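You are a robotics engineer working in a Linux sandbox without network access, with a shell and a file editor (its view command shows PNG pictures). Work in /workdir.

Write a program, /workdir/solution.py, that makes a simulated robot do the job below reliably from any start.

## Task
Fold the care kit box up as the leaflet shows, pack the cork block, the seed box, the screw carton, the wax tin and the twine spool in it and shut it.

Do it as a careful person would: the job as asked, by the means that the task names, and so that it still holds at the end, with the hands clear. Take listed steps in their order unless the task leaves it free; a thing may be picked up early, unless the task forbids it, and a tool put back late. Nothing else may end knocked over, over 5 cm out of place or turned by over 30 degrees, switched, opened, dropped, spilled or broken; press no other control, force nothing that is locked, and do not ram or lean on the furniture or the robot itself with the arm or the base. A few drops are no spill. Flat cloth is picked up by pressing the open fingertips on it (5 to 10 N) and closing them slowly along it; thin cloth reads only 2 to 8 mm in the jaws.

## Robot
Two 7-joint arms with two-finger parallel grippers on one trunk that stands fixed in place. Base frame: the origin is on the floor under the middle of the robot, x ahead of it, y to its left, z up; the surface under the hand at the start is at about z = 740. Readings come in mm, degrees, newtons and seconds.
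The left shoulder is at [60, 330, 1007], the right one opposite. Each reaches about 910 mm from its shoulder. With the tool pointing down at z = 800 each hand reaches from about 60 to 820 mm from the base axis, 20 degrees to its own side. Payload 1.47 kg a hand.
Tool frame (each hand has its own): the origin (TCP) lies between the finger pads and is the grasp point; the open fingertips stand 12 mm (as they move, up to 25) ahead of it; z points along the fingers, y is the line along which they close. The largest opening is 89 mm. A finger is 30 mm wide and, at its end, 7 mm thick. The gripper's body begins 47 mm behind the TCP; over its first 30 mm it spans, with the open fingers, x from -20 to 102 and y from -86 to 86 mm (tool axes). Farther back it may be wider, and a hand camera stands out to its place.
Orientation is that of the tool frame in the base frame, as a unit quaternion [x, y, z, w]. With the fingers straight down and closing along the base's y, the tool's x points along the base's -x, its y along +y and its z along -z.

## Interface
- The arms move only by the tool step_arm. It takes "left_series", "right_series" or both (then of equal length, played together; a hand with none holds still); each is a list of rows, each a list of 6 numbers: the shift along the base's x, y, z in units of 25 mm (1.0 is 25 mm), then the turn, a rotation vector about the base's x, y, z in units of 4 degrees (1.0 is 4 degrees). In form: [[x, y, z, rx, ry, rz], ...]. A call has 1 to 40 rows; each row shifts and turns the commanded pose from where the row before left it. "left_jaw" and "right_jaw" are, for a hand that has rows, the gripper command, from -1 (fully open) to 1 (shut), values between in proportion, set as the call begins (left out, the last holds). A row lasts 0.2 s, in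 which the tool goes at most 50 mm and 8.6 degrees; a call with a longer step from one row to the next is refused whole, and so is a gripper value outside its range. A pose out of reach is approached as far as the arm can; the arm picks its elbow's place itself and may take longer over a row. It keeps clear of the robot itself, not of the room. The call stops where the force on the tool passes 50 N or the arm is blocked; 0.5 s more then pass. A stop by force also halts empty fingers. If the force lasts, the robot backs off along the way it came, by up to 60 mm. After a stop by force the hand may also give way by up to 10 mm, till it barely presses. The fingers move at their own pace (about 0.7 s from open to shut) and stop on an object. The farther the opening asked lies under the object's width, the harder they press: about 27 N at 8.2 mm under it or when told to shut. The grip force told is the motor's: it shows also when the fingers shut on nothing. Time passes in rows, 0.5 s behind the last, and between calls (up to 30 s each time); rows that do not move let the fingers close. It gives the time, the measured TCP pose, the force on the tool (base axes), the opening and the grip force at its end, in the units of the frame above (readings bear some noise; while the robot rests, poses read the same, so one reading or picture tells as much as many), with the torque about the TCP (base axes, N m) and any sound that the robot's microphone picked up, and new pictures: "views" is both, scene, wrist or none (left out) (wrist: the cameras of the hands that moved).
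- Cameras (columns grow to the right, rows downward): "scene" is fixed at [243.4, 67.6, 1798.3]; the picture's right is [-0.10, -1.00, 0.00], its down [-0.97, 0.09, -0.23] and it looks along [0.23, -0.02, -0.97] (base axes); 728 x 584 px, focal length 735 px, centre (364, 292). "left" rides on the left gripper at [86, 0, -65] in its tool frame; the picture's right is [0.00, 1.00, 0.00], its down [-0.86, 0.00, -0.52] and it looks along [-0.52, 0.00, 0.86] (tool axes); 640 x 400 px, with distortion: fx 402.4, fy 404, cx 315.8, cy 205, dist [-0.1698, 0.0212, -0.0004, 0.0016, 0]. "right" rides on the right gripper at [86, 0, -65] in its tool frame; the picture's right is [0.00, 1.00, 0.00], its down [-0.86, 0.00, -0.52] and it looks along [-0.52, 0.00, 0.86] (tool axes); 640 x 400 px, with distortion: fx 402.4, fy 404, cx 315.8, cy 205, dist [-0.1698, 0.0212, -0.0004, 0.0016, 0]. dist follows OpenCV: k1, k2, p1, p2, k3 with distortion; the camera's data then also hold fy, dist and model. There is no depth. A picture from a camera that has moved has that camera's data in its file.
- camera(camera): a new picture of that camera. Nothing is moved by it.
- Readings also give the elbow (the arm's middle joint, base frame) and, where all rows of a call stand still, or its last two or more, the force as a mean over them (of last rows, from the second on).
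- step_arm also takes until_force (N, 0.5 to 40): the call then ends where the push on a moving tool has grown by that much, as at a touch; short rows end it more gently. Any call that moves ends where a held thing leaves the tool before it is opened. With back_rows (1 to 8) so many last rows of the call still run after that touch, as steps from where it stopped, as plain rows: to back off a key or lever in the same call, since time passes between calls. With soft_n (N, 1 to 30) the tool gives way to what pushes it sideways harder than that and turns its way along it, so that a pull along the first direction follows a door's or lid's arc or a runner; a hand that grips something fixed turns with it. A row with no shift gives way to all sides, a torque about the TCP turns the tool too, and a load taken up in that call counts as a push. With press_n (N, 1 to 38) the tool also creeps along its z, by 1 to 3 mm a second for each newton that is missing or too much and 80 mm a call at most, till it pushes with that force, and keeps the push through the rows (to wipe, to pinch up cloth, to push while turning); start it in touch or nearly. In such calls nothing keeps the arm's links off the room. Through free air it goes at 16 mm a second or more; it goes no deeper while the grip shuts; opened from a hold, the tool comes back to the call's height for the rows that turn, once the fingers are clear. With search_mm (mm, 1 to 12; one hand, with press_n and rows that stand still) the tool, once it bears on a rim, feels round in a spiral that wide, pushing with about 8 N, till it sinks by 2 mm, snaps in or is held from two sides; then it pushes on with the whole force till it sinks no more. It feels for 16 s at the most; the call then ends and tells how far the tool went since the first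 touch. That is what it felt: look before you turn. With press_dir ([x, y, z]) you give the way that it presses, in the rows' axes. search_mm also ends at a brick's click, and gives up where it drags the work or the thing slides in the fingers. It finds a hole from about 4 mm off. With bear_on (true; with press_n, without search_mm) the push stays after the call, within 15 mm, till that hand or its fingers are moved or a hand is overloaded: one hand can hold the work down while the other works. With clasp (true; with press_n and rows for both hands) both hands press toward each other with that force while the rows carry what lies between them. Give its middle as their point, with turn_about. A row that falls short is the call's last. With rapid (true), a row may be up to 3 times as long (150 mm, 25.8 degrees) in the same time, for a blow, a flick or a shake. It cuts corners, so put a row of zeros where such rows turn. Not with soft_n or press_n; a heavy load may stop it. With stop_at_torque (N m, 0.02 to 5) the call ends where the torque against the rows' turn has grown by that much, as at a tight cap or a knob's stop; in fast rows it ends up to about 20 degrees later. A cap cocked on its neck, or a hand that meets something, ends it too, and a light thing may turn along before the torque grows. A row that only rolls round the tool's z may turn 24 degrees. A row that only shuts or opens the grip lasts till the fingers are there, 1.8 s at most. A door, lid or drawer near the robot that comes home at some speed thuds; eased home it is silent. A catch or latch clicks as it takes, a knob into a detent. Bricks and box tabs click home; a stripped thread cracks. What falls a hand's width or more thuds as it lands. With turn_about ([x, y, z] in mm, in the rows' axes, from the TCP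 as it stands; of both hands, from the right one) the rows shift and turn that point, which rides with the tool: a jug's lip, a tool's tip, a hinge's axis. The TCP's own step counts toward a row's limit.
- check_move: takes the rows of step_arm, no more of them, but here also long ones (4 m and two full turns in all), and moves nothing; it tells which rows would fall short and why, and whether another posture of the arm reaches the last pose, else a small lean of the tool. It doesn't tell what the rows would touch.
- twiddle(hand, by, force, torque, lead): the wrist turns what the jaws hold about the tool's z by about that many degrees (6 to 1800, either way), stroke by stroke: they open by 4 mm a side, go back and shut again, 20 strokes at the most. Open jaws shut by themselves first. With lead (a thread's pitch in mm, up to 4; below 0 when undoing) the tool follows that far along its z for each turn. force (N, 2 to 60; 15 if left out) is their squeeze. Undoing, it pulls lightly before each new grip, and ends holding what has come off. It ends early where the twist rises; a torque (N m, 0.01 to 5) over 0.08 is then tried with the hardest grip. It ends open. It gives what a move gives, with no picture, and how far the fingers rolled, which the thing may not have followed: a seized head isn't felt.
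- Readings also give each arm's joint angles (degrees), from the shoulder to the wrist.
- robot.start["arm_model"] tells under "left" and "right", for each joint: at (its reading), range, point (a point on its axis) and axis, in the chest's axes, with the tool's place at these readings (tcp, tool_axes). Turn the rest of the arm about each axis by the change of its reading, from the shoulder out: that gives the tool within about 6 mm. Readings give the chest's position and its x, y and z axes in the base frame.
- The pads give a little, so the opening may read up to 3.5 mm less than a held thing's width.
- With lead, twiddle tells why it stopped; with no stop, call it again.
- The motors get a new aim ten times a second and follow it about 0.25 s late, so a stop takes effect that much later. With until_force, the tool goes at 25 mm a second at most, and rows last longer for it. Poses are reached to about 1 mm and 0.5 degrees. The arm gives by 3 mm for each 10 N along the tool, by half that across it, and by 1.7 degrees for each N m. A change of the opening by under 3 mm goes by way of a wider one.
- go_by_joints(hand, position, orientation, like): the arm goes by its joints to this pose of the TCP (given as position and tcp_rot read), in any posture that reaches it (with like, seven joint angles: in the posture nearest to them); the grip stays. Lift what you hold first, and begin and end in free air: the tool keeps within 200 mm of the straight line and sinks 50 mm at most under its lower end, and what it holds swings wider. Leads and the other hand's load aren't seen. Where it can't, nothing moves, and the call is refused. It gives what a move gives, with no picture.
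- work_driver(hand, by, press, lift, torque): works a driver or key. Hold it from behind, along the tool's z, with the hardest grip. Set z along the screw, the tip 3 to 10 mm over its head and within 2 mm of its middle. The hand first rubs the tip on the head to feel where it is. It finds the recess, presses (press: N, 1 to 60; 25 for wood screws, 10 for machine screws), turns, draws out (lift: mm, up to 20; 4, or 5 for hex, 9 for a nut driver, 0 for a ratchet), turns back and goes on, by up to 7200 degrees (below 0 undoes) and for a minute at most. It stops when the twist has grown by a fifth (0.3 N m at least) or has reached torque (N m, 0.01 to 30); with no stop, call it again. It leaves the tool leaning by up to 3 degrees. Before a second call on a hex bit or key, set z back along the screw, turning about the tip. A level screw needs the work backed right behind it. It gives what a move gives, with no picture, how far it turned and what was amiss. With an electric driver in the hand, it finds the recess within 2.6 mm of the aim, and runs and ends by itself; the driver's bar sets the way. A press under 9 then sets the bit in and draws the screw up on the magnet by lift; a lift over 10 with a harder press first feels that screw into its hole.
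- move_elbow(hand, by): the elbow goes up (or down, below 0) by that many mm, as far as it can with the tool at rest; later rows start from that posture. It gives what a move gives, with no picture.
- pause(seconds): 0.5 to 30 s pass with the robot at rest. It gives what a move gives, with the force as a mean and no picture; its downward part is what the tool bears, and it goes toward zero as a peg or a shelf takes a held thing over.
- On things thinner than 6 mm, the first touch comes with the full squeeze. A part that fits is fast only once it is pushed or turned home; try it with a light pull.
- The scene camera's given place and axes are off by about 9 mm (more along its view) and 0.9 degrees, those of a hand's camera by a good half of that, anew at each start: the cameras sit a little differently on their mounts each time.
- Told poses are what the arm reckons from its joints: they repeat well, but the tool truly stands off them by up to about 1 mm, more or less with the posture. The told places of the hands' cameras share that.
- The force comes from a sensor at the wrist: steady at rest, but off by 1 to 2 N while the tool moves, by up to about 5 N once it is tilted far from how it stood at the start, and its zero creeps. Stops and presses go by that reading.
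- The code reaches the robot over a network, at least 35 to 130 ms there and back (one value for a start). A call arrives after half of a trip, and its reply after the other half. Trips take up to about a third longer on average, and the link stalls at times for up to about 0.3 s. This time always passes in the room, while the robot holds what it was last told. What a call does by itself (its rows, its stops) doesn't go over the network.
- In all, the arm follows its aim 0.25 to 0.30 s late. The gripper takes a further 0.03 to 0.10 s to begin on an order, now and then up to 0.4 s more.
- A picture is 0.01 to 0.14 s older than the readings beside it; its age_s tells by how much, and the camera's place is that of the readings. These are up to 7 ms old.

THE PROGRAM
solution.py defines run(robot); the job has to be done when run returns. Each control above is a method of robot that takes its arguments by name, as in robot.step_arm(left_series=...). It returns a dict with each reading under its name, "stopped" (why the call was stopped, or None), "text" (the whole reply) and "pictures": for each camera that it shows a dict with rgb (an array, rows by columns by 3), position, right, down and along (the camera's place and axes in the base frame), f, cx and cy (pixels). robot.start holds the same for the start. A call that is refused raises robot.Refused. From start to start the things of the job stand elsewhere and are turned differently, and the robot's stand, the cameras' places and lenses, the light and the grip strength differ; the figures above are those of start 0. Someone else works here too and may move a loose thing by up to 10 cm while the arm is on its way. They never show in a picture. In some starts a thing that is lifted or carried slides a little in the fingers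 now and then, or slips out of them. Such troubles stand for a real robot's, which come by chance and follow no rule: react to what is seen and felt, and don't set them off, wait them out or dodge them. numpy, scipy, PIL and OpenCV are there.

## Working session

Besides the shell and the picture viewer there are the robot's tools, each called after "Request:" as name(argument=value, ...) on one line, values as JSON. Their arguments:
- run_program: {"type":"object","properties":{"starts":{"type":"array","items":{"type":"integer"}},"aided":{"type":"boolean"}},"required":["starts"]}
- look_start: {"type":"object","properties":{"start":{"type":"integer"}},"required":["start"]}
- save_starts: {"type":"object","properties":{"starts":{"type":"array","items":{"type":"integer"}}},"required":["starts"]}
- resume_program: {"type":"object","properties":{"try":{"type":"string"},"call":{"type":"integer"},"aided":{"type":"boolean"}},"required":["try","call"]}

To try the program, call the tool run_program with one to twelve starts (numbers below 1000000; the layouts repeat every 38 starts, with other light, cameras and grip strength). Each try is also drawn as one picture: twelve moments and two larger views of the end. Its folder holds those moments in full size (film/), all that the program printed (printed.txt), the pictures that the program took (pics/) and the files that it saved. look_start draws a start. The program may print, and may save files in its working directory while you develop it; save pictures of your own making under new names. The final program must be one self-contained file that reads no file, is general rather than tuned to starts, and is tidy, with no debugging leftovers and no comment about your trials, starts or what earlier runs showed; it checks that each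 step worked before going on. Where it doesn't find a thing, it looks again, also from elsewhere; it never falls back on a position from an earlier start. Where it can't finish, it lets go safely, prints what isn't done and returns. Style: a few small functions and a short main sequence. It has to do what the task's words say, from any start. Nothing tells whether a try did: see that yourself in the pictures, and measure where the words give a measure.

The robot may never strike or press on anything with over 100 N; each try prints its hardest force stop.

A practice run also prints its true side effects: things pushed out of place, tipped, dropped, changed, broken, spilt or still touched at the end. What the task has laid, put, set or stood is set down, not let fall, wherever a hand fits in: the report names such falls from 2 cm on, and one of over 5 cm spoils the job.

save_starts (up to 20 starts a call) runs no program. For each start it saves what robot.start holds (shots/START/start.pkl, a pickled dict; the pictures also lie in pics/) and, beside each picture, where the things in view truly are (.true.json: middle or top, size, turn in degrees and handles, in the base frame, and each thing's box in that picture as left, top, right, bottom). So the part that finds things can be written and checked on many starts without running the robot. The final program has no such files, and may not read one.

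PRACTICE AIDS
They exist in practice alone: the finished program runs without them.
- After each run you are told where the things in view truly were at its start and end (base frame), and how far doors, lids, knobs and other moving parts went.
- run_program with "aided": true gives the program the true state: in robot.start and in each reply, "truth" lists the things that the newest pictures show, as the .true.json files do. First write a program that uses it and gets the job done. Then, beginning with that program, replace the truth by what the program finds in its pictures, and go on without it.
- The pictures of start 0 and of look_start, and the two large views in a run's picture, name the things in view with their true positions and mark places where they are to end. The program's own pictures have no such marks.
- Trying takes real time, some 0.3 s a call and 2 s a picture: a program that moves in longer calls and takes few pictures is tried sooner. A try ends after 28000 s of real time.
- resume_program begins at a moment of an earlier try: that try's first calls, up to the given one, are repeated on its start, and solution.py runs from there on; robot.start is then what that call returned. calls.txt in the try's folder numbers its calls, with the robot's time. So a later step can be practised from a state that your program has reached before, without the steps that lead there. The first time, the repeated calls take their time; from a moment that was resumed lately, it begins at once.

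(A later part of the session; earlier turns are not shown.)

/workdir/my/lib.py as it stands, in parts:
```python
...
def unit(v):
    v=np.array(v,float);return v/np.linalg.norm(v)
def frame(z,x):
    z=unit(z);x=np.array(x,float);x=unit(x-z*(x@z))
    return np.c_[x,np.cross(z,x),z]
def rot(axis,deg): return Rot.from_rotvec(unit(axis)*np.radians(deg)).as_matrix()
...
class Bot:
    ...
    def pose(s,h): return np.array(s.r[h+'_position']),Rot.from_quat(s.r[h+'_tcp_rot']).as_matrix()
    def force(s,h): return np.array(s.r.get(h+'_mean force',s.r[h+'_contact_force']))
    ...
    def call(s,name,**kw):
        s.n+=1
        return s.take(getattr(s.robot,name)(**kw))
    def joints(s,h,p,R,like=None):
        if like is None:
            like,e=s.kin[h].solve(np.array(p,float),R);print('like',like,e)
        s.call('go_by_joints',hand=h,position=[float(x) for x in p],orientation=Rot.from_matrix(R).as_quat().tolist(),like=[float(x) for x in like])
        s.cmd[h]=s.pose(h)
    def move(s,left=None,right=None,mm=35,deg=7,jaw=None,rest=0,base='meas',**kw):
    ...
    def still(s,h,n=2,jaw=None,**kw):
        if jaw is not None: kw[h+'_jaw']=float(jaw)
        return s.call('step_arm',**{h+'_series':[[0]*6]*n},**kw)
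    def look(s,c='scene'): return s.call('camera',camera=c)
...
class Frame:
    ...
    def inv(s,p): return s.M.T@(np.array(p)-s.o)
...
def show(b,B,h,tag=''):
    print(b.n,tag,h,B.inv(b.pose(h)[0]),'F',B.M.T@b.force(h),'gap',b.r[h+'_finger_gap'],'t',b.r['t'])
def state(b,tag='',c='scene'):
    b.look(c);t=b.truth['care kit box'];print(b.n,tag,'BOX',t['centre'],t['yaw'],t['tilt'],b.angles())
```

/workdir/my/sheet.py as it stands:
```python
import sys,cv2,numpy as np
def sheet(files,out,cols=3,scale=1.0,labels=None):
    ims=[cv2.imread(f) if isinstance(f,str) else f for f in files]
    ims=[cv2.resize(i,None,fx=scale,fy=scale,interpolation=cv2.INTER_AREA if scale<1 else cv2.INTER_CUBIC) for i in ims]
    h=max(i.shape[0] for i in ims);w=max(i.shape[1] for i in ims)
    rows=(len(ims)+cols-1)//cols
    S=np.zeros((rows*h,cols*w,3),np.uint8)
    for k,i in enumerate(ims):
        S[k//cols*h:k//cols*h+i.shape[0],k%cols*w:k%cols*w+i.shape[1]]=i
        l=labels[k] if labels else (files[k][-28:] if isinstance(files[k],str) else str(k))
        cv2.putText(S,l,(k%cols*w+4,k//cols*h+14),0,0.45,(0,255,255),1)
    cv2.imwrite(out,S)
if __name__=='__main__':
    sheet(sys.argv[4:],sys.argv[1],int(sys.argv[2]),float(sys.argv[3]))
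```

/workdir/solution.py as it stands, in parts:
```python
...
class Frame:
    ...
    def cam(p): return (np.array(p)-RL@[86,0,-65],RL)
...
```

View /workdir/my/a.png

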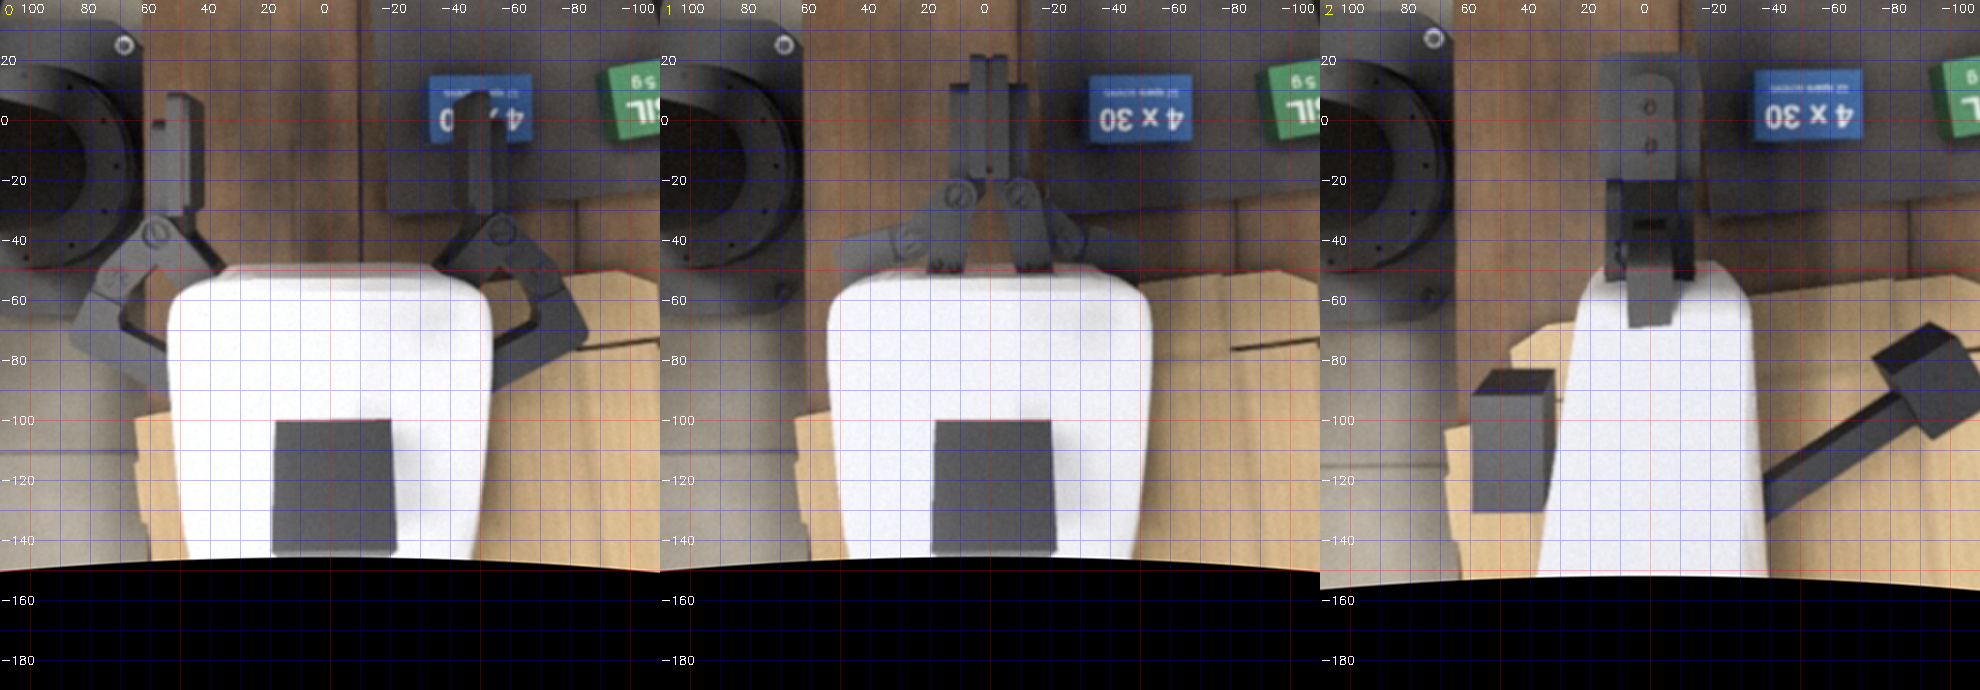

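```bash
cd /workdir
cat > my/e1.py <<'E'
def true_box(b):
    t=b.truth['care kit box'];return Frame(t['centre'],t['yaw']+90)
TIP=24.5
DOWN=[0,0,-1]
OUT={'left':frame(DOWN,[0,1,0]),'right':frame(DOWN,[0,-1,0])}
def hold(b,B,h,u,v,R=None,n=28):
    R=OUT[h] if R is None else R
    b.move(**{h:[B([u,v,90],R),B([u,v,36],R)]},jaw=1)
    b.move(**{h:B([u,v,20],R)},mm=2,until_force=4);show(b,B,h,'touch')
    b.still(h,8,press_n=n,bear_on=True,press_dir=DOWN);show(b,B,h,'hold')
def run(robot):
    b=Bot(robot);B=true_box(b)
    b.joints('left',[380,150,980],OUT['left']);b.joints('right',*B([20,0,200],OUT['right']))
    R=OUT['right']
    b.move(right=B([20,0,25],R),jaw=-1)
    b.move(right=B([20,0,5],R),mm=2,until_force=4);show(b,B,'right','touch')
    b.still('right',6,press_n=10,press_dir=DOWN);show(b,B,'right','press')
    w=B.inv(b.pose('right')[0])[2]
    G=Frame([460,-180],0)
    b.move(right=G([20,0,w],R),mm=8,deg=2,press_n=10,press_dir=DOWN);show(b,G,'right','drag')
    b.move(right=G([20,0,90],R));state(b)
    B=true_box(b)
    b.move(right=B([0,-175,90],R),jaw=1)
    hold(b,B,'left',0,40)
    state(b);B=true_box(b)
    b.move(right=B([0,-166,32],R),rest=1)
    b.move(right=B([0,-166,20],R),mm=1,until_force=4);show(b,B,'right','table')
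    z=B.inv(b.pose('right')[0])[2]+.3
    v0=-159
    pre=4
    def P(th):
        a=np.radians(th)
        return B([0,v0+43.5-(43.5-pre)*np.cos(a)-1.0*np.sin(a),z+(43.5-pre)*np.sin(a)],R)
    b.move(right=P(0),mm=3,rest=2,base='cmd');show(b,B,'right',0)
    b.move(right=[P(t) for t in range(5,46,5)],mm=5,rest=2,base='cmd');show(b,B,'right',45);state(b)
    for th in (60,75,90):
        b.move(right=[P(th-10),P(th-5),P(th)],mm=5,rest=2,base='cmd');show(b,B,'right',th);state(b)
    b.move(right=B([0,-150,80],R),mm=5,rest=2);state(b,'released')
    for th in (90,105,115,125):
        v=-101.5+30*np.tan(np.radians(th-90))-1.35/np.cos(np.radians(th-90))-15
        b.move(right=[B([0,-160,80],R),B([0,-160,TIP+31.3],R),B([0,v,TIP+31.3],R)],mm=12,rest=3);show(b,B,'right',th);state(b,th)
        if th==105: b.call('pause',seconds=20);show(b,B,'right',th)
        b.move(right=B([0,-160,TIP+31.3],R),mm=12,rest=2);state(b,'released')
E
cat my/lib.py my/e1.py > solution.py
```

```text
(no output)
```

Request:
run_program(starts=[4], aided=true)

```text
start 4: the program ran to its end; ended at 91 s after 43 calls; force stops 0; side effects: kit is still touched; picture: runs/010_start4/film.png
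truly, at the start (base frame, mm): care kit box middle [501.0, -241.0, 741.0], turned -85.0 degrees; cork block middle [542.0, 221.0, 763.0], turned -90.0 degrees; care kit box inside top [503.0, -241.0, 743.0], turned -85.0 degrees; seed box middle [634.0, 265.0, 762.0], turned -89.0 degrees; screw carton middle [628.0, 170.0, 765.0], turned -98.0 degrees; wax tin middle [454.0, 273.0, 763.0], turned -93.0 degrees; twine spool middle [450.0, 178.0, 767.0], turned -93.0 degrees; goods board middle [540.0, 222.0, 746.0], turned -93.0 degrees; care kit box left front ear middle [392.0, -128.0, 741.0], turned to -0.0 degrees (shut 90.0, open 0.0); care kit box front wall middle [406.0, -250.0, 741.0], turned to -0.0 degrees (shut 90.0, open 0.0); care kit box left side middle [490.0, -118.0, 741.0], turned to 0.0 degrees (shut 90.0, open 0.0); care kit box wall top middle [381.0, -252.0, 741.0], turned to -0.0 degrees (shut 90.0, open 0.0); care kit box inner wall middle [357.0, -254.0, 741.0], turned to -0.0 degrees (shut 90.0, open 0.0); care kit box left back ear middle [584.0, -109.0, 741.0], turned to 0.0 degrees (shut 90.0, open 0.0); care kit box back wall middle [597.0, -232.0, 741.0], turned to -0.0 degrees (shut 90.0, open 0.0); care kit box right front ear middle [415.0, -372.0, 741.0], turned to -0.0 degrees (shut 90.0, open 0.0)
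truly, at the end (base frame, mm): care kit box middle [482.0, -200.0, 741.0], turned -86.0 degrees; cork block middle [542.0, 221.0, 763.0], turned -90.0 degrees; seed box middle [634.0, 265.0, 762.0], turned -89.0 degrees; screw carton middle [628.0, 170.0, 765.0], turned -98.0 degrees; wax tin middle [454.0, 273.0, 763.0], turned -93.0 degrees; twine spool middle [450.0, 178.0, 767.0], turned -93.0 degrees; care kit box right side middle [490.0, -322.0, 742.0], turned to 0.0 degrees (shut 90.0, open 0.0); care kit box left side middle [474.0, -77.0, 742.0], turned to 0.2 degrees (shut 90.0, open 0.0); care kit box front wall middle [386.0, -206.0, 742.0], turned to 0.1 degrees (shut 90.0, open 0.0); care kit box back wall middle [578.0, -193.0, 741.0], turned to 0.1 degrees (shut 90.0, open 0.0); care kit box right back ear middle [585.0, -316.0, 742.0], turned to 0.2 degrees (shut 90.0, open 0.0); care kit box right front ear middle [393.0, -329.0, 742.0], turned to 0.0 degrees (shut 90.0, open 0.0); care kit box wall top middle [362.0, -208.0, 742.0], turned to -0.0 degrees (shut 90.0, open 0.0); care kit box left back ear middle [569.0, -70.0, 742.0], turned to 0.2 degrees (shut 90.0, open 0.0); care kit box left front ear middle [376.0, -83.0, 742.0], turned to 0.0 degrees (shut 90.0, open 0.0); care kit box inner wall middle [337.0, -209.0, 742.0], turned to -0.0 degrees (shut 90.0, open 0.0)
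truly, parts that move: care kit box left front ear turns from 90 (shut) to 0 (open) degrees: -0 at the start, -0 to -0 on the way, 0 at the end; care kit box front wall turns from 90 (shut) to 0 (open) degrees: -0 at the start, -0 to 0.2 on the way, 0.1 at the end; care kit box left side turns from 90 (shut) to 0 (open) degrees: 0 at the start, 0 to 0.2 on the way, 0.2 at the end; care kit box wall top turns from 90 (shut) to 0 (open) degrees: -0 at the start, -0 to -0 on the way, -0 at the end; care kit box inner wall turns from 90 (shut) to 0 (open) degrees: -0 at the start, -0 to -0 on the way, -0 at the end; care kit box left back ear turns from 90 (shut) to 0 (open) degrees: 0 at the start, 0 to 0.2 on the way, 0.2 at the end; care kit box back wall turns from 90 (shut) to 0 (open) degrees: -0 at the start, -0 to 0.1 on the way, 0.1 at the end; care kit box right front ear turns from 90 (shut) to 0 (open) degrees: -0 at the start, -0 to -0 on the way, 0 at the end
e now lies on the row's line, as far along as the tool got
4 touch right [20.7  0.2 15.1] F [ 0.2 -0.1  0.5] gap 88.7 t 15.4
5 press right [20.8  0.2 14.8] F [-3.  -0.5  9.7] gap 89.3 t 17.2
6 drag right [23.6 -1.9 14. ] F [ 2.9 -3.8  9.8] gap 89.9 t 19.8
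8  BOX [478.0, -195.0, 741.0] -86.0 0 {}
   ! stopped in row 8 (left hand): the force on the tool changed by as much as was asked; the commanded pose now lies on the row's line, as far along as the tool got
   stopped: stopped in row 8 (left hand): the force on the tool changed by as much as was asked; the commanded pose now lies on the row's line, as far along as the tool got
11 touch left [ 0.  39.3 27.8] F [ 0.3 -0.2  0.5] gap 0.0 t 28.5
12 hold left [ 2.  36.7 27.1] F [-5.5  7.5 22.5] gap 0.0 t 30.7
13  BOX [480.0, -198.0, 741.0] -86.0 0 {}
   ! stopped in row 12 (right hand): the force on the tool changed by as much as was asked; the commanded pose now lies on the row's line, as far along as the tool got
   stopped: stopped in row 12 (right hand): the force on the tool changed by as much as was asked; the commanded pose now lies on the row's line, as far along as the tool got
15 table right [  -0.2 -165.6   24.4] F [ 0.1 -0.1  0.1] gap 0.0 t 35.1
16 0 right [   0.1 -158.8   24.5] F [-1.  -5.3  1.5] gap 0.0 t 36.9
17 45 right [  -0.3 -144.    52.1] F [ 0.1  0.  -0.1] gap 0.0 t 39.8
18  BOX [481.0, -198.0, 741.0] -86.0 0 {}
19 60 right [   0.1 -136.2   58.2] F [ 0.2 -0.1 -0.1] gap 0.0 t 41.5
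20  BOX [481.0, -198.0, 741.0] -86.0 0 {}
21 75 right [   0.4 -127.3   62.5] F [ 0.2 -0.1  0.1] gap 0.0 t 43.2
22  BOX [481.0, -198.0, 741.0] -86.0 0 {}
23 90 right [   0.5 -116.7   63.9] F [ 0.2 -0.1  0. ] gap 0.0 t 44.9
24  BOX [481.0, -198.0, 741.0] -86.0 0 {}
26 released BOX [481.0, -198.0, 741.0] -86.0 0 {}
27 90 right [  -0.4 -118.1   55.7] F [0. 0. 0.] gap 0.0 t 50.6
28 90 BOX [481.0, -199.0, 741.0] -86.0 0 {}
30 released BOX [481.0, -199.0, 741.0] -86.0 0 {}
31 105 right [   0.4 -109.8   55.9] F [ 0.2 -0.   0. ] gap 0.0 t 56.0
32 105 BOX [481.0, -199.0, 741.0] -86.0 0 {}
33 105 right [   0.4 -109.9   55.9] F [ 0.2 -0.1 -0. ] gap 0.0 t 76.7
35 released BOX [482.0, -199.0, 741.0] -86.0 0 {}
36 115 right [  -0.6 -103.8   55.2] F [0.2 0.  0. ] gap 0.0 t 82.2
37 115 BOX [482.0, -199.0, 741.0] -86.0 0 {}
39 released BOX [482.0, -199.0, 741.0] -86.0 0 {}
40 125 right [  0.3 -97.2  55.8] F [ 0.3 -0.1  0.1] gap 0.0 t 88.1
41 125 BOX [482.0, -199.0, 741.0] -86.0 0 {}
43 released BOX [482.0, -200.0, 741.0] -86.0 0 {}
```

```bash
cd /workdir; grep -v -E "stopped" $(ls -d runs/* | tail -1)/printed.txt | head -14
```

```text
like [ 34.  -20.3  -4.1 135.   -1.6  65.2 120.7] 0.01757353059801774
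like [ 21.3   1.7 -10.3 119.7   0.3  58.7  95.9] 0.12059933932172105
4 touch right [20.7  0.2 15.1] F [ 0.2 -0.1  0.5] gap 88.7 t 15.4
5 press right [20.8  0.2 14.8] F [-3.  -0.5  9.7] gap 89.3 t 17.2
6 drag right [23.6 -1.9 14. ] F [ 2.9 -3.8  9.8] gap 89.9 t 19.8
8  BOX [478.0, -195.0, 741.0] -86.0 0 {}
11 touch left [ 0.  39.3 27.8] F [ 0.3 -0.2  0.5] gap 0.0 t 28.5
12 hold left [ 2.  36.7 27.1] F [-5.5  7.5 22.5] gap 0.0 t 30.7
13  BOX [480.0, -198.0, 741.0] -86.0 0 {}
15 table right [  -0.2 -165.6   24.4] F [ 0.1 -0.1  0.1] gap 0.0 t 35.1
16 0 right [   0.1 -158.8   24.5] F [-1.  -5.3  1.5] gap 0.0 t 36.9
17 45 right [  -0.3 -144.    52.1] F [ 0.1  0.  -0.1] gap 0.0 t 39.8
18  BOX [481.0, -198.0, 741.0] -86.0 0 {}
19 60 right [   0.1 -136.2   58.2] F [ 0.2 -0.1 -0.1] gap 0.0 t 41.5
```

```bash
cd /workdir; cat >> my/lib.py <<'E'
TIP=24.5
DOWN=[0,0,-1]
OUT={'left':frame(DOWN,[0,1,0]),'right':frame(DOWN,[0,-1,0])}
def nudge(b,h,d,n=1,rest=2,**kw):
    d=np.array(d,float)
    return b.call('step_arm',**{h+'_series':[np.r_[d/25/n,0,0,0].tolist()]*n+[[0]*6]*rest},**kw)
def true_box(b):
    t=b.truth['care kit box'];yaw=t['yaw']+90
    return Frame(t['centre'],yaw)
E
cat > my/e1.py <<'E'
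def run(robot):
    b=Bot(robot);B=Frame([480,-198],4);R=OUT['right'];M=B.M
    b.move(left=B([0,40,45],R.T@R@OUT['left']),mm=10,rest=2)
    b.move(left=B([0,40,27],OUT['left']),mm=10,rest=2);show(b,B,'left','a')
    for k in range(3):
        nudge(b,'left',[0,0,-3]);show(b,B,'left','down')
        f=b.force('left');nudge(b,'left',[f[0]*.3,f[1]*.3,0]);show(b,B,'left','null')
    state(b);B=true_box(b)
    b.move(right=B([-20,-161,25],R),mm=5,rest=2);show(b,B,'right')
    for k in range(4):
        nudge(b,'right',M@[0,2,0]);show(b,B,'right','in')
        if b.force('right')@M[:,1]<-7: break
    nudge(b,'right',M@[12,0,0],3,rest=0);show(b,B,'right','slide')
    b.still('right');show(b,B,'right','rest')
    b.call('pause',seconds=3);show(b,B,'right','3s');show(b,B,'left')
    R2=rot([1,0,0],0)@frame(DOWN,[1,0,0])
    b.move(right=[B([0,-175,60],R),B([0,-175,60],R2)],jaw=0.2,rest=2)
    g=b.r['right_finger_gap'];R3=rot([1,0,0],6)@R2
    def F(v,w): return B(np.array([-20,v,w])-R3@[0,-g/2,23],R3)
    b.move(right=F(-150,8),rest=2);show(b,B,'right')
    b.move(right=F(-150,-4),mm=1,until_force=4);show(b,B,'right','table')
    nudge(b,'right',[0,0,.5])
    for k in range(7):
        nudge(b,'right',M@[0,2,0]);show(b,B,'right','in')
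        if b.force('right')@M[:,1]<-7: break
    nudge(b,'right',M@[15,0,0],3,rest=0);show(b,B,'right','slide')
    b.still('right');show(b,B,'right','rest')
    b.call('pause',seconds=3);show(b,B,'right','3s');show(b,B,'left');state(b)
E
cat my/lib.py my/e1.py > solution.py
```

```text
(no output)
```

Request:
resume_program(try="runs/010_start4", call=15, aided=true)

```text
start 4: the program ran to its end; ended at 79 s after 31 calls; force stops 0; side effects: kit is still touched; picture: runs/011_start4/film.png
truly, at the start (base frame, mm): care kit box middle [501.0, -241.0, 741.0], turned -85.0 degrees; cork block middle [542.0, 221.0, 763.0], turned -90.0 degrees; care kit box inside top [503.0, -241.0, 743.0], turned -85.0 degrees; seed box middle [634.0, 265.0, 762.0], turned -89.0 degrees; screw carton middle [628.0, 170.0, 765.0], turned -98.0 degrees; wax tin middle [454.0, 273.0, 763.0], turned -93.0 degrees; twine spool middle [450.0, 178.0, 767.0], turned -93.0 degrees; goods board middle [540.0, 222.0, 746.0], turned -93.0 degrees; care kit box left front ear middle [392.0, -128.0, 741.0], turned to -0.0 degrees (shut 90.0, open 0.0); care kit box front wall middle [406.0, -250.0, 741.0], turned to -0.0 degrees (shut 90.0, open 0.0); care kit box left side middle [490.0, -118.0, 741.0], turned to 0.0 degrees (shut 90.0, open 0.0); care kit box wall top middle [381.0, -252.0, 741.0], turned to -0.0 degrees (shut 90.0, open 0.0); care kit box inner wall middle [357.0, -254.0, 741.0], turned to -0.0 degrees (shut 90.0, open 0.0); care kit box left back ear middle [584.0, -109.0, 741.0], turned to 0.0 degrees (shut 90.0, open 0.0); care kit box back wall middle [597.0, -232.0, 741.0], turned to -0.0 degrees (shut 90.0, open 0.0); care kit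 box right front ear middle [415.0, -372.0, 741.0], turned to -0.0 degrees (shut 90.0, open 0.0)
truly, at the end (base frame, mm): care kit box middle [482.0, -196.0, 741.0], turned -85.0 degrees; cork block middle [542.0, 221.0, 763.0], turned -90.0 degrees; seed box middle [634.0, 265.0, 762.0], turned -89.0 degrees; screw carton middle [628.0, 170.0, 765.0], turned -98.0 degrees; wax tin middle [454.0, 273.0, 763.0], turned -93.0 degrees; twine spool middle [450.0, 178.0, 767.0], turned -93.0 degrees; care kit box right side middle [492.0, -318.0, 742.0], turned to 1.3 degrees (shut 90.0, open 0.0); care kit box left side middle [472.0, -73.0, 742.0], turned to 0.2 degrees (shut 90.0, open 0.0); care kit box right front ear middle [395.0, -326.0, 742.0], turned to 0.0 degrees (shut 90.0, open 0.0); care kit box front wall middle [386.0, -204.0, 742.0], turned to 0.1 degrees (shut 90.0, open 0.0); care kit box back wall middle [577.0, -188.0, 742.0], turned to 0.0 degrees (shut 90.0, open 0.0); care kit box right back ear middle [587.0, -310.0, 742.0], turned to 0.2 degrees (shut 90.0, open 0.0); care kit box wall top middle [362.0, -206.0, 742.0], turned to -0.0 degrees (shut 90.0, open 0.0); care kit box left back ear middle [566.0, -65.0, 742.0], turned to 0.2 degrees (shut 90.0, open 0.0); care kit box left front ear middle [374.0, -81.0, 742.0], turned to 0.0 degrees (shut 90.0, open 0.0); care kit box inner wall middle [337.0, -208.0, 742.0], turned to -0.0 degrees (shut 90.0, open 0.0)
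truly, parts that move: care kit box left front ear turns from 90 (shut) to 0 (open) degrees: -0 at the start, -0 to -0 on the way, 0 at the end; care kit box front wall turns from 90 (shut) to 0 (open) degrees: -0 at the start, -0 to 0.2 on the way, 0.1 at the end; care kit box left side turns from 90 (shut) to 0 (open) degrees: 0 at the start, 0 to 0.2 on the way, 0.2 at the end; care kit box wall top turns from 90 (shut) to 0 (open) degrees: -0 at the start, -0 to -0 on the way, -0 at the end; care kit box inner wall turns from 90 (shut) to 0 (open) degrees: -0 at the start, -0 to -0 on the way, -0 at the end; care kit box left back ear turns from 90 (shut) to 0 (open) degrees: 0 at the start, 0 to 0.2 on the way, 0.2 at the end; care kit box back wall turns from 90 (shut) to 0 (open) degrees: -0 at the start, -0 to 0.1 on the way, 0 at the end; care kit box right front ear turns from 90 (shut) to 0 (open) degrees: -0 at the start, -0 to -0 on the way, 0 at the end
   ! stopped in row 12 (right hand): the force on the tool changed by as much as was asked; the commanded pose now lies on the row's line, as far along as the tool got
2 a left [-0.5 41.7 27.8] F [-0.9  1.7  4.4] gap 0.0 t 37.8
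3 down left [-0.3 40.5 27.5] F [-1.5  3.2  8.4] gap 0.0 t 39.0
4 null left [-0.3 40.5 27.5] F [-1.1  1.4  8. ] gap 0.0 t 40.2
5 down left [-0.3 40.5 27.4] F [-2.9  3.9 12.6] gap 0.0 t 41.4
6 null left [-0.3 40.5 27.4] F [-0.7  1.3 11.6] gap 0.0 t 42.6
7 down left [-0.3 40.5 27.3] F [-1.6  1.9 15.3] gap 0.0 t 43.8
8 null left [-0.3 40.5 27.3] F [-1.6  1.9 15.5] gap 0.0 t 45.1
9  BOX [480.0, -197.0, 741.0] -86.0 0 {}
10  right [ -20.3 -161.2   24.7] F [ 0.2 -0.1 -0.1] gap 0.0 t 47.2
11 in right [ -19.4 -159.4   24.8] F [ 0.3 -1.   0.1] gap 0.0 t 48.4
12 in right [ -19.4 -159.4   24.5] F [ 0.2 -4.1  1.6] gap 0.0 t 49.7
13 in right [ -19.5 -159.3   24.7] F [ 1.  -7.3  0. ] gap 0.0 t 50.9
14 slide right [  -9.8 -158.    24.1] F [-3.6 -5.3  2.1] gap 0.0 t 52.1
15 rest right [  -9.7 -158.    24.1] F [-3.3 -5.4  1.7] gap 0.0 t 53.1
16 3s right [  -9.6 -157.9   24.1] F [-3.2 -5.4  1.6] gap 0.0 t 56.7
16  left [ 1.3 41.2 27.3] F [ 0.5  2.7 15.4] gap 0.0 t 56.7
18  right [ -20.6 -169.9   27.9] F [ 0.3  0.1 -0.2] gap 36.0 t 62.1
   ! stopped in row 4 (right hand): the force on the tool changed by as much as was asked; the commanded pose now lies on the row's line, as far along as the tool got
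   stopped: stopped in row 4 (right hand): the force on the tool changed by as much as was asked; the commanded pose now lies on the row's line, as far along as the tool got
19 table right [ -20.3 -170.1   26.7] F [-0.3 -0.1  0.8] gap 36.0 t 63.5
21 in right [ -20.5 -167.8   26.7] F [ 0.3 -0.1  0.1] gap 36.0 t 66.0
22 in right [ -19.4 -166.9   26.7] F [ 0.2 -0.2  0. ] gap 36.0 t 67.2
23 in right [ -19.5 -164.8   26.7] F [ 0.2 -0.1  0.1] gap 36.0 t 68.4
24 in right [ -19.4 -162.5   26.8] F [ 0.1 -0.1 -0.1] gap 36.0 t 69.6
25 in right [ -19.7 -160.3   26.7] F [ 0.1 -0.2  0. ] gap 36.0 t 70.9
26 in right [ -20.  -158.4   26.7] F [ 0.1 -0.1 -0.1] gap 36.0 t 72.1
27 in right [ -20.2 -156.3   26.7] F [ 0.1 -0.1 -0.1] gap 36.0 t 73.3
28 slide right [  -4.  -156.6   27.1] F [0.  0.2 0.1] gap 36.0 t 74.5
29 rest right [  -4.2 -156.6   27. ] F [ 0.1 -0.   0. ] gap 36.0 t 75.5
30 3s right [  -4.2 -156.7   27.1] F [ 0.1 -0.   0. ] gap 36.0 t 79.1
30  left [ 1.1 41.3 27.6] F [-0.1  0.1  1.1] gap 0.0 t 79.1
31  BOX [482.0, -196.0, 741.0] -85.0 0 {'right side': 1.3}
```

```bash
cd /workdir; cat >> my/lib.py <<'E'
SH={'left':np.array([60,330,0.]),'right':np.array([60,-330,0.])}
def hold(b,B,h,u,v,R=None,n=35,bias=(0,0),w0=90):
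    R=OUT[h] if R is None else R
    b.move(**{h:[B([u,v,w0],R),B([u,v,33],R)]},jaw=1)
    d=unit((SH[h]-b.pose(h)[0])*[1,1,0])*.33+B.M@[bias[0],bias[1],0]+DOWN
    b.still(h,9,press_n=n,bear_on=True,press_dir=unit(d).tolist());show(b,B,h,'hold')
def lift(b,B,h,edge,d,L,R,N,top=45,z=TIP+.2,half=15,dbg=False):
    d=np.array([d[0],d[1],0.]);p=np.array([edge[0],edge[1],0.])-d*(half+4)
    b.move(**{h:[B(p+[0,0,90],R),B(p+[0,0,z+6],R)]},jaw=1)
    b.move(**{h:B(p+[0,0,z],R)},mm=3,rest=1);show(b,B,h,'low')
    D=B.M@d;A=np.radians(np.linspace(0,top,10))
    rows=[[0]*6]*7+[np.r_[(D*L*(np.cos(a0)-np.cos(a1))+[0,0,L*(np.sin(a1)-np.sin(a0))])/25,0,0,0].tolist() for a0,a1 in zip(A[:-1],A[1:])]
    b.call('step_arm',**{h+'_series':rows},press_n=N,press_dir=D.tolist());show(b,B,h,'lifted')
E
cat > my/e1.py <<'E'
def run(robot):
    b=Bot(robot);state(b);B=true_box(b);R=OUT['right']
    b.move(right=B([0,-175,90],R),jaw=1)
    hold(b,B,'left',0,40,bias=(0,-.15))
    state(b);B=true_box(b)
    lift(b,B,'right',(0,-145),(0,1),43.5,R,15);state(b);show(b,B,'left')
    b.move(right=[B([0,-168,45],R),B([0,-168,TIP+3],R)],mm=10,rest=1);state(b,'released')
    def P(th,w):
        a=np.radians(th)
        r=43.5 if th<=90 else (w-1.35)/np.sin(a)
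        return B([0,-101.5-r*np.cos(a)-1.35*np.sin(a)-15,TIP+w],R)
    b.move(right=[P(15,3),P(30,13),P(45,22),P(60,28),P(75,30),P(90,30)],mm=6,rest=2);show(b,B,'right',90);state(b)
    b.move(right=P(40,30),mm=12,rest=2);state(b,'released')
    for th in (105,115,125,135):
        b.move(right=P(th,28),mm=12,rest=3);show(b,B,'right',th);state(b,th)
        if th==105: b.call('pause',seconds=15);show(b,B,'right',th)
        b.move(right=P(50,28),mm=12,rest=2);state(b,'released')
E
cat my/lib.py my/e1.py > solution.py
```

```text
(no output)
```

Request:
resume_program(try="runs/010_start4", call=8, aided=true)

```text
start 4: the program ran to its end; ended at 75 s after 32 calls; force stops 0; side effects: kit is still touched; picture: runs/012_start4/film.png
truly, at the start (base frame, mm): care kit box middle [501.0, -241.0, 741.0], turned -85.0 degrees; cork block middle [542.0, 221.0, 763.0], turned -90.0 degrees; care kit box inside top [503.0, -241.0, 743.0], turned -85.0 degrees; seed box middle [634.0, 265.0, 762.0], turned -89.0 degrees; screw carton middle [628.0, 170.0, 765.0], turned -98.0 degrees; wax tin middle [454.0, 273.0, 763.0], turned -93.0 degrees; twine spool middle [450.0, 178.0, 767.0], turned -93.0 degrees; goods board middle [540.0, 222.0, 746.0], turned -93.0 degrees; care kit box left front ear middle [392.0, -128.0, 741.0], turned to -0.0 degrees (shut 90.0, open 0.0); care kit box front wall middle [406.0, -250.0, 741.0], turned to -0.0 degrees (shut 90.0, open 0.0); care kit box left side middle [490.0, -118.0, 741.0], turned to 0.0 degrees (shut 90.0, open 0.0); care kit box wall top middle [381.0, -252.0, 741.0], turned to -0.0 degrees (shut 90.0, open 0.0); care kit box inner wall middle [357.0, -254.0, 741.0], turned to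 -0.0 degrees (shut 90.0, open 0.0); care kit box left back ear middle [584.0, -109.0, 741.0], turned to 0.0 degrees (shut 90.0, open 0.0); care kit box back wall middle [597.0, -232.0, 741.0], turned to -0.0 degrees (shut 90.0, open 0.0); care kit box right front ear middle [415.0, -372.0, 741.0], turned to -0.0 degrees (shut 90.0, open 0.0)
truly, at the end (base frame, mm): care kit box middle [480.0, -197.0, 741.0], turned -86.0 degrees; cork block middle [542.0, 221.0, 763.0], turned -90.0 degrees; seed box middle [634.0, 265.0, 762.0], turned -89.0 degrees; screw carton middle [628.0, 170.0, 765.0], turned -98.0 degrees; wax tin middle [454.0, 273.0, 763.0], turned -93.0 degrees; twine spool middle [450.0, 178.0, 767.0], turned -93.0 degrees; care kit box right side middle [487.0, -304.0, 762.0], turned to 72.8 degrees (shut 90.0, open 0.0); care kit box left side middle [471.0, -74.0, 742.0], turned to 0.2 degrees (shut 90.0, open 0.0); care kit box front wall middle [384.0, -203.0, 742.0], turned to 0.1 degrees (shut 90.0, open 0.0); care kit box right back ear middle [582.0, -299.0, 762.0], turned to -1.4 degrees (shut 90.0, open 0.0); care kit box right front ear middle [389.0, -312.0, 762.0], turned to -1.4 degrees (shut 90.0, open 0.0); care kit box back wall middle [575.0, -190.0, 741.0], turned to 0.1 degrees (shut 90.0, open 0.0); care kit box wall top middle [359.0, -205.0, 742.0], turned to -0.0 degrees (shut 90.0, open 0.0); care kit box left front ear middle [374.0, -81.0, 742.0], turned to 0.0 degrees (shut 90.0, open 0.0); care kit box left back ear middle [566.0, -68.0, 742.0], turned to 0.2 degrees (shut 90.0, open 0.0); care kit box inner wall middle [335.0, -207.0, 742.0], turned to -0.0 degrees (shut 90.0, open 0.0)
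truly, parts that move: care kit box left front ear turns from 90 (shut) to 0 (open) degrees: -0 at the start, -0 to -0 on the way, 0 at the end; care kit box front wall turns from 90 (shut) to 0 (open) degrees: -0 at the start, -0 to 0.2 on the way, 0.1 at the end; care kit box left side turns from 90 (shut) to 0 (open) degrees: 0 at the start, 0 to 0.2 on the way, 0.2 at the end; care kit box wall top turns from 90 (shut) to 0 (open) degrees: -0 at the start, -0 to -0 on the way, -0 at the end; care kit box inner wall turns from 90 (shut) to 0 (open) degrees: -0 at the start, -0 to -0 on the way, -0 at the end; care kit box left back ear turns from 90 (shut) to 0 (open) degrees: 0 at the start, 0 to 0.2 on the way, 0.2 at the end; care kit box back wall turns from 90 (shut) to 0 (open) degrees: -0 at the start, -0 to 0.1 on the way, 0.1 at the end; care kit box right front ear turns from 90 (shut) to 0 (open) degrees: -0 at the start, -1.4 to -0 on the way, -1.4 at the end
1  BOX [478.0, -195.0, 741.0] -86.0 0 {}
4 hold left [-0.6 39.9 27. ] F [-4.5  8.1 25.5] gap 0.0 t 28.9
5  BOX [479.0, -196.0, 741.0] -86.0 0 {}
7 low right [   0.4 -164.3   24.2] F [ 0.2 -0.1  0. ] gap 0.0 t 31.6
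8 lifted right [   0.6 -144.8   56.8] F [-1.3 -9.1  3.3] gap 0.0 t 35.5
9  BOX [479.0, -196.0, 741.0] -86.0 0 {'right side': 48.8}
9  left [-1.3 40.7 27. ] F [-6.8 12.1 39.3] gap 0.0 t 35.5
11 released BOX [479.0, -196.0, 741.0] -86.0 0 {'right side': 20.0}
12 90 right [   0.5 -120.2   55.8] F [ 0.8 -3.6  1.6] gap 0.0 t 41.5
13  BOX [479.0, -196.0, 741.0] -86.0 0 {'right side': 87.0}
15 released BOX [479.0, -196.0, 741.0] -86.0 0 {'right side': 43.6}
16 105 right [   0.2 -112.1   53.1] F [ 0.4 -4.7  2.3] gap 0.0 t 45.3
17 105 BOX [479.0, -196.0, 741.0] -86.0 0 {'right side': 101.3}
18 105 right [   0.4 -111.7   52.9] F [ 0.7 -4.1  2. ] gap 0.0 t 61.0
20 released BOX [479.0, -197.0, 741.0] -86.0 0 {'right side': 60.1}
21 115 right [  -0.  -107.8   52. ] F [ 0.3 -4.8 -0.1] gap 0.0 t 64.7
22 115 BOX [479.0, -197.0, 741.0] -86.0 0 {'right side': 111.9}
24 released BOX [479.0, -197.0, 741.0] -86.0 0 {'right side': 62.5}
25 125 right [  -0.6 -100.4   52.2] F [ 0.2 -4.5  0.3] gap 0.0 t 68.8
26 125 BOX [479.0, -197.0, 741.0] -86.0 0 {'right side': 124.0}
28 released BOX [479.0, -197.0, 741.0] -86.0 0 {'right side': 67.1}
29 135 right [  0.5 -92.1  52.7] F [ 0.4 -4.9  1.3] gap 0.0 t 73.0
30 135 BOX [479.0, -197.0, 741.0] -86.0 0 {'right side': 135.0, 'right front ear': -1.4, 'right back ear': -1.4}
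32 released BOX [480.0, -197.0, 741.0] -86.0 0 {'right side': 72.8, 'right front ear': -1.4, 'right back ear': -1.4}
```

```bash
cd /workdir; cat > my/e1.py <<'E'
def run(robot):
    b=Bot(robot);state(b);B=true_box(b);R=OUT['right']
    def P(th,w):
        a=np.radians(th)
        r=43.5 if th<=90 else (w-1.35)/np.sin(a)
        return B([0,-101.5-r*np.cos(a)-1.35*np.sin(a)-15,TIP+w],R)
    def Q(th,r=36):
        a=np.radians(th)
        return B([0,-101.5-r*np.cos(a)-1.35*np.sin(a)-15,TIP+1.35+r*np.sin(a)-1.35*np.cos(a)-1],R)
    for T in (3,10,30):
        b.move(right=[P(100,28),P(135,26)],mm=12,rest=1);b.call('pause',seconds=T);show(b,B,'right');state(b,T)
        b.move(right=P(50,28),mm=12,rest=2);state(b,'released')
    b.call('pause',seconds=30);state(b,'30 s later')
    for th in (150,165,178):
        b.move(right=[P(100,28),Q(135),Q(150),Q(th)],mm=10,rest=2);show(b,B,'right',th);state(b,th)
        b.move(right=[Q(135),P(100,28),P(50,28)],mm=12,rest=2);state(b,'released')
E
cat my/lib.py my/e1.py > solution.py
```

```text
(no output)
```

Request:
resume_program(try="runs/012_start4", call=23, aided=true)

```text
start 4: the program ran to its end; ended at 147 s after 30 calls; force stops 0; side effects: kit is still touched; picture: runs/013_start4/film.png
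truly, at the start (base frame, mm): care kit box middle [501.0, -241.0, 741.0], turned -85.0 degrees; cork block middle [542.0, 221.0, 763.0], turned -90.0 degrees; care kit box inside top [503.0, -241.0, 743.0], turned -85.0 degrees; seed box middle [634.0, 265.0, 762.0], turned -89.0 degrees; screw carton middle [628.0, 170.0, 765.0], turned -98.0 degrees; wax tin middle [454.0, 273.0, 763.0], turned -93.0 degrees; twine spool middle [450.0, 178.0, 767.0], turned -93.0 degrees; goods board middle [540.0, 222.0, 746.0], turned -93.0 degrees; care kit box left front ear middle [392.0, -128.0, 741.0], turned to -0.0 degrees (shut 90.0, open 0.0); care kit box front wall middle [406.0, -250.0, 741.0], turned to -0.0 degrees (shut 90.0, open 0.0); care kit box left side middle [490.0, -118.0, 741.0], turned to 0.0 degrees (shut 90.0, open 0.0); care kit box wall top middle [381.0, -252.0, 741.0], turned to -0.0 degrees (shut 90.0, open 0.0); care kit box inner wall middle [357.0, -254.0, 741.0], turned to -0.0 degrees (shut 90.0, open 0.0); care kit box left back ear middle [584.0, -109.0, 741.0], turned to 0.0 degrees (shut 90.0, open 0.0); care kit box back wall middle [597.0, -232.0, 741.0], turned to -0.0 degrees (shut 90.0, open 0.0); care kit box right front ear middle [415.0, -372.0, 741.0], turned to -0.0 degrees (shut 90.0, open 0.0)
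truly, at the end (base frame, mm): care kit box middle [480.0, -198.0, 741.0], turned -86.0 degrees; cork block middle [542.0, 221.0, 763.0], turned -90.0 degrees; care kit box inside top [482.0, -198.0, 743.0], turned -86.0 degrees; seed box middle [634.0, 265.0, 762.0], turned -89.0 degrees; screw carton middle [628.0, 170.0, 765.0], turned -98.0 degrees; wax tin middle [454.0, 273.0, 763.0], turned -93.0 degrees; twine spool middle [450.0, 178.0, 767.0], turned -93.0 degrees; care kit box right side middle [488.0, -299.0, 763.0], turned to 90.2 degrees (shut 90.0, open 0.0); care kit box left side middle [472.0, -75.0, 742.0], turned to 0.3 degrees (shut 90.0, open 0.0); care kit box right front ear middle [397.0, -322.0, 763.0], turned to -38.6 degrees (shut 90.0, open 0.0); care kit box right back ear middle [578.0, -308.0, 763.0], turned to -38.6 degrees (shut 90.0, open 0.0); care kit box front wall middle [385.0, -205.0, 742.0], turned to 0.1 degrees (shut 90.0, open 0.0); care kit box back wall middle [576.0, -191.0, 741.0], turned to 0.1 degrees (shut 90.0, open 0.0); care kit box wall top middle [360.0, -206.0, 742.0], turned to -0.0 degrees (shut 90.0, open 0.0); care kit box left front ear middle [374.0, -82.0, 742.0], turned to 0.0 degrees (shut 90.0, open 0.0); care kit box left back ear middle [567.0, -69.0, 742.0], turned to 0.3 degrees (shut 90.0, open 0.0)
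truly, parts that move: care kit box left front ear turns from 90 (shut) to 0 (open) degrees: -0 at the start, -0 to -0 on the way, 0 at the end; care kit box front wall turns from 90 (shut) to 0 (open) degrees: -0 at the start, -0 to 0.2 on the way, 0.1 at the end; care kit box left side turns from 90 (shut) to 0 (open) degrees: 0 at the start, 0 to 0.3 on the way, 0.3 at the end; care kit box wall top turns from 90 (shut) to 0 (open) degrees: -0 at the start, -0 to -0 on the way, -0 at the end; care kit box inner wall turns from 90 (shut) to 0 (open) degrees: -0 at the start, -0 to -0 on the way, -0 at the end; care kit box left back ear turns from 90 (shut) to 0 (open) degrees: 0 at the start, 0 to 0.3 on the way, 0.3 at the end; care kit box back wall turns from 90 (shut) to 0 (open) degrees: -0 at the start, -0 to 0.2 on the way, 0.1 at the end; care kit box right front ear turns from 90 (shut) to 0 (open) degrees: -0 at the start, -78.9 to -0 on the way, -38.6 at the end
1  BOX [479.0, -196.0, 741.0] -86.0 0 {'right side': 43.6}
3  right [ -0.7 -94.1  50.4] F [ 0.2 -4.   1. ] gap 0.0 t 48.8
4 3 BOX [479.0, -196.0, 741.0] -86.0 0 {'right side': 134.1}
6 released BOX [479.0, -196.0, 741.0] -86.0 0 {'right side': 76.2}
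8  right [  0.3 -94.1  51.2] F [ 0.4 -3.3  0.8] gap 0.0 t 63.4
9 10 BOX [479.0, -197.0, 741.0] -86.0 0 {'right side': 133.8}
11 released BOX [479.0, -197.0, 741.0] -86.0 0 {'right side': 79.4}
13  right [  0.1 -94.6  51.2] F [ 0.2 -3.4  0.9] gap 0.0 t 98.1
14 30 BOX [480.0, -197.0, 741.0] -86.0 0 {'right side': 134.0}
16 released BOX [480.0, -197.0, 741.0] -86.0 0 {'right side': 79.6}
18 30 s later BOX [480.0, -198.0, 741.0] -86.0 0 {'right side': 79.6}
19 150 right [  0.3 -91.3  47.1] F [ -2.  -10.4   8.2] gap 0.0 t 133.8
20 150 BOX [480.0, -198.0, 741.0] -86.0 0 {'right side': 142.9, 'right back ear': -18.0, 'right front ear': -18.0}
22 released BOX [480.0, -198.0, 741.0] -86.0 0 {'right side': 82.2, 'right back ear': -4.9, 'right front ear': -4.9}
23 165 right [  0.3 -88.   43.6] F [ -9.9 -11.8  21.9] gap 0.0 t 138.9
24 165 BOX [480.0, -198.0, 741.0] -86.0 0 {'right side': 151.6, 'right back ear': -43.3, 'right front ear': -43.4}
26 released BOX [480.0, -198.0, 741.0] -86.0 0 {'right side': 85.7, 'right back ear': -26.4, 'right front ear': -26.3}
27 178 right [  0.1 -84.6  37.9] F [-9.6 -9.2 24.4] gap 0.0 t 144.2
28 178 BOX [480.0, -198.0, 741.0] -86.0 0 {'right side': 161.3, 'right back ear': -78.9, 'right front ear': -78.9}
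30 released BOX [480.0, -198.0, 741.0] -86.0 0 {'right side': 90.2, 'right back ear': -38.6, 'right front ear': -38.6}
```

```bash
cd /workdir
cat >> my/lib.py <<'E'
def side(b,B,h):
    s=1 if h=='left' else -1;R=OUT[h]
    lift(b,B,h,(0,s*145),(0,-s),43.5,R,15)
    def P(th,w):
        a=np.radians(th)
        r=43.5 if th<=90 else (w-1.35)/np.sin(a)
        return B([0,s*(101.5+r*np.cos(a)+1.35*np.sin(a)+15),TIP+w],R)
    b.move(**{h:[B([0,s*166,52],R),B([0,s*164,TIP+4],R)]},mm=14)
    b.move(**{h:[P(15,4),P(30,13),P(45,22),P(60,28),P(90,29),P(112,28),P(133,26)]},mm=8,rest=20);show(b,B,h,'over')
    b.move(**{h:[P(100,28),P(50,28)]},mm=20)
def ear(b,B,h,f,top=152,w=11,wait=15):
    s=1 if h=='left' else -1;R=OUT[h]
    def P(ph,r=38,off=0):
        a=np.radians(ph);d=np.array([f*np.cos(a),-s*np.sin(a)]);n=np.array([f*np.sin(a),s*np.cos(a)])
        c=np.array([f*70.8,s*103])+d*r+n*(1.35+off)+[n[0]/max(abs(n[0]),.5)*9,n[1]/max(abs(n[1]),.5)*15]
        return [c[0],c[1],TIP+w]
    p=P(0,off=18)
    b.move(**{h:[B([p[0],p[1],60],R),B(p,R)]},mm=25)
    b.move(**{h:[B(P(a),R) for a in np.linspace(0,top,11)]},mm=12,rest=wait);show(b,B,h,'ear')
    state(b)
    p=P(top,off=6)
    b.move(**{h:[B(p,R),B([p[0],p[1],90],R)]},mm=25)
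E
cat > my/e1.py <<'E'
def run(robot):
    b=Bot(robot);state(b);B=true_box(b);R=OUT['right'];L=OUT['left']
    b.move(right=B([0,-175,90],R),jaw=1)
    hold(b,B,'left',0,40,bias=(0,-.1))
    side(b,B,'right')
    b.move(right=B([0,-150,90],R),left=B([0,40,90],L))
    b.move(right=B([0,-50,90],R),left=B([0,165,90],L));state(b);B=true_box(b)
    hold(b,B,'right',0,-50,bias=(0,.1))
    side(b,B,'left');state(b);B=true_box(b)
    ear(b,B,'left',-1)
    b.move(left=B([100,140,90],L))
    ear(b,B,'left',1)
    b.move(right=B([0,-50,90],R));b.move(right=B([-100,-140,90],R),left=B([30,65,90],L));state(b);B=true_box(b)
    hold(b,B,'left',20,65)
    ear(b,B,'right',1) if 0 else None
    ear(b,B,'right',-1)
    b.move(right=B([100,-140,90],R))
    ear(b,B,'right',1)
    F=frame(DOWN,[1,0,0])
    b.move(right=[B([0,-100,100],R),B([-183,-40,90],F)]);state(b);B=true_box(b)
    lift(b,B,'right',(-164,-25),(1,0),46,F,18,top=55);state(b);b.look('right')
    b.move(right=B([-185,-25,60],F),mm=14,rest=1);state(b);b.look('right')
E
cat my/lib.py my/e1.py > solution.py
```

```text
(no output)
```

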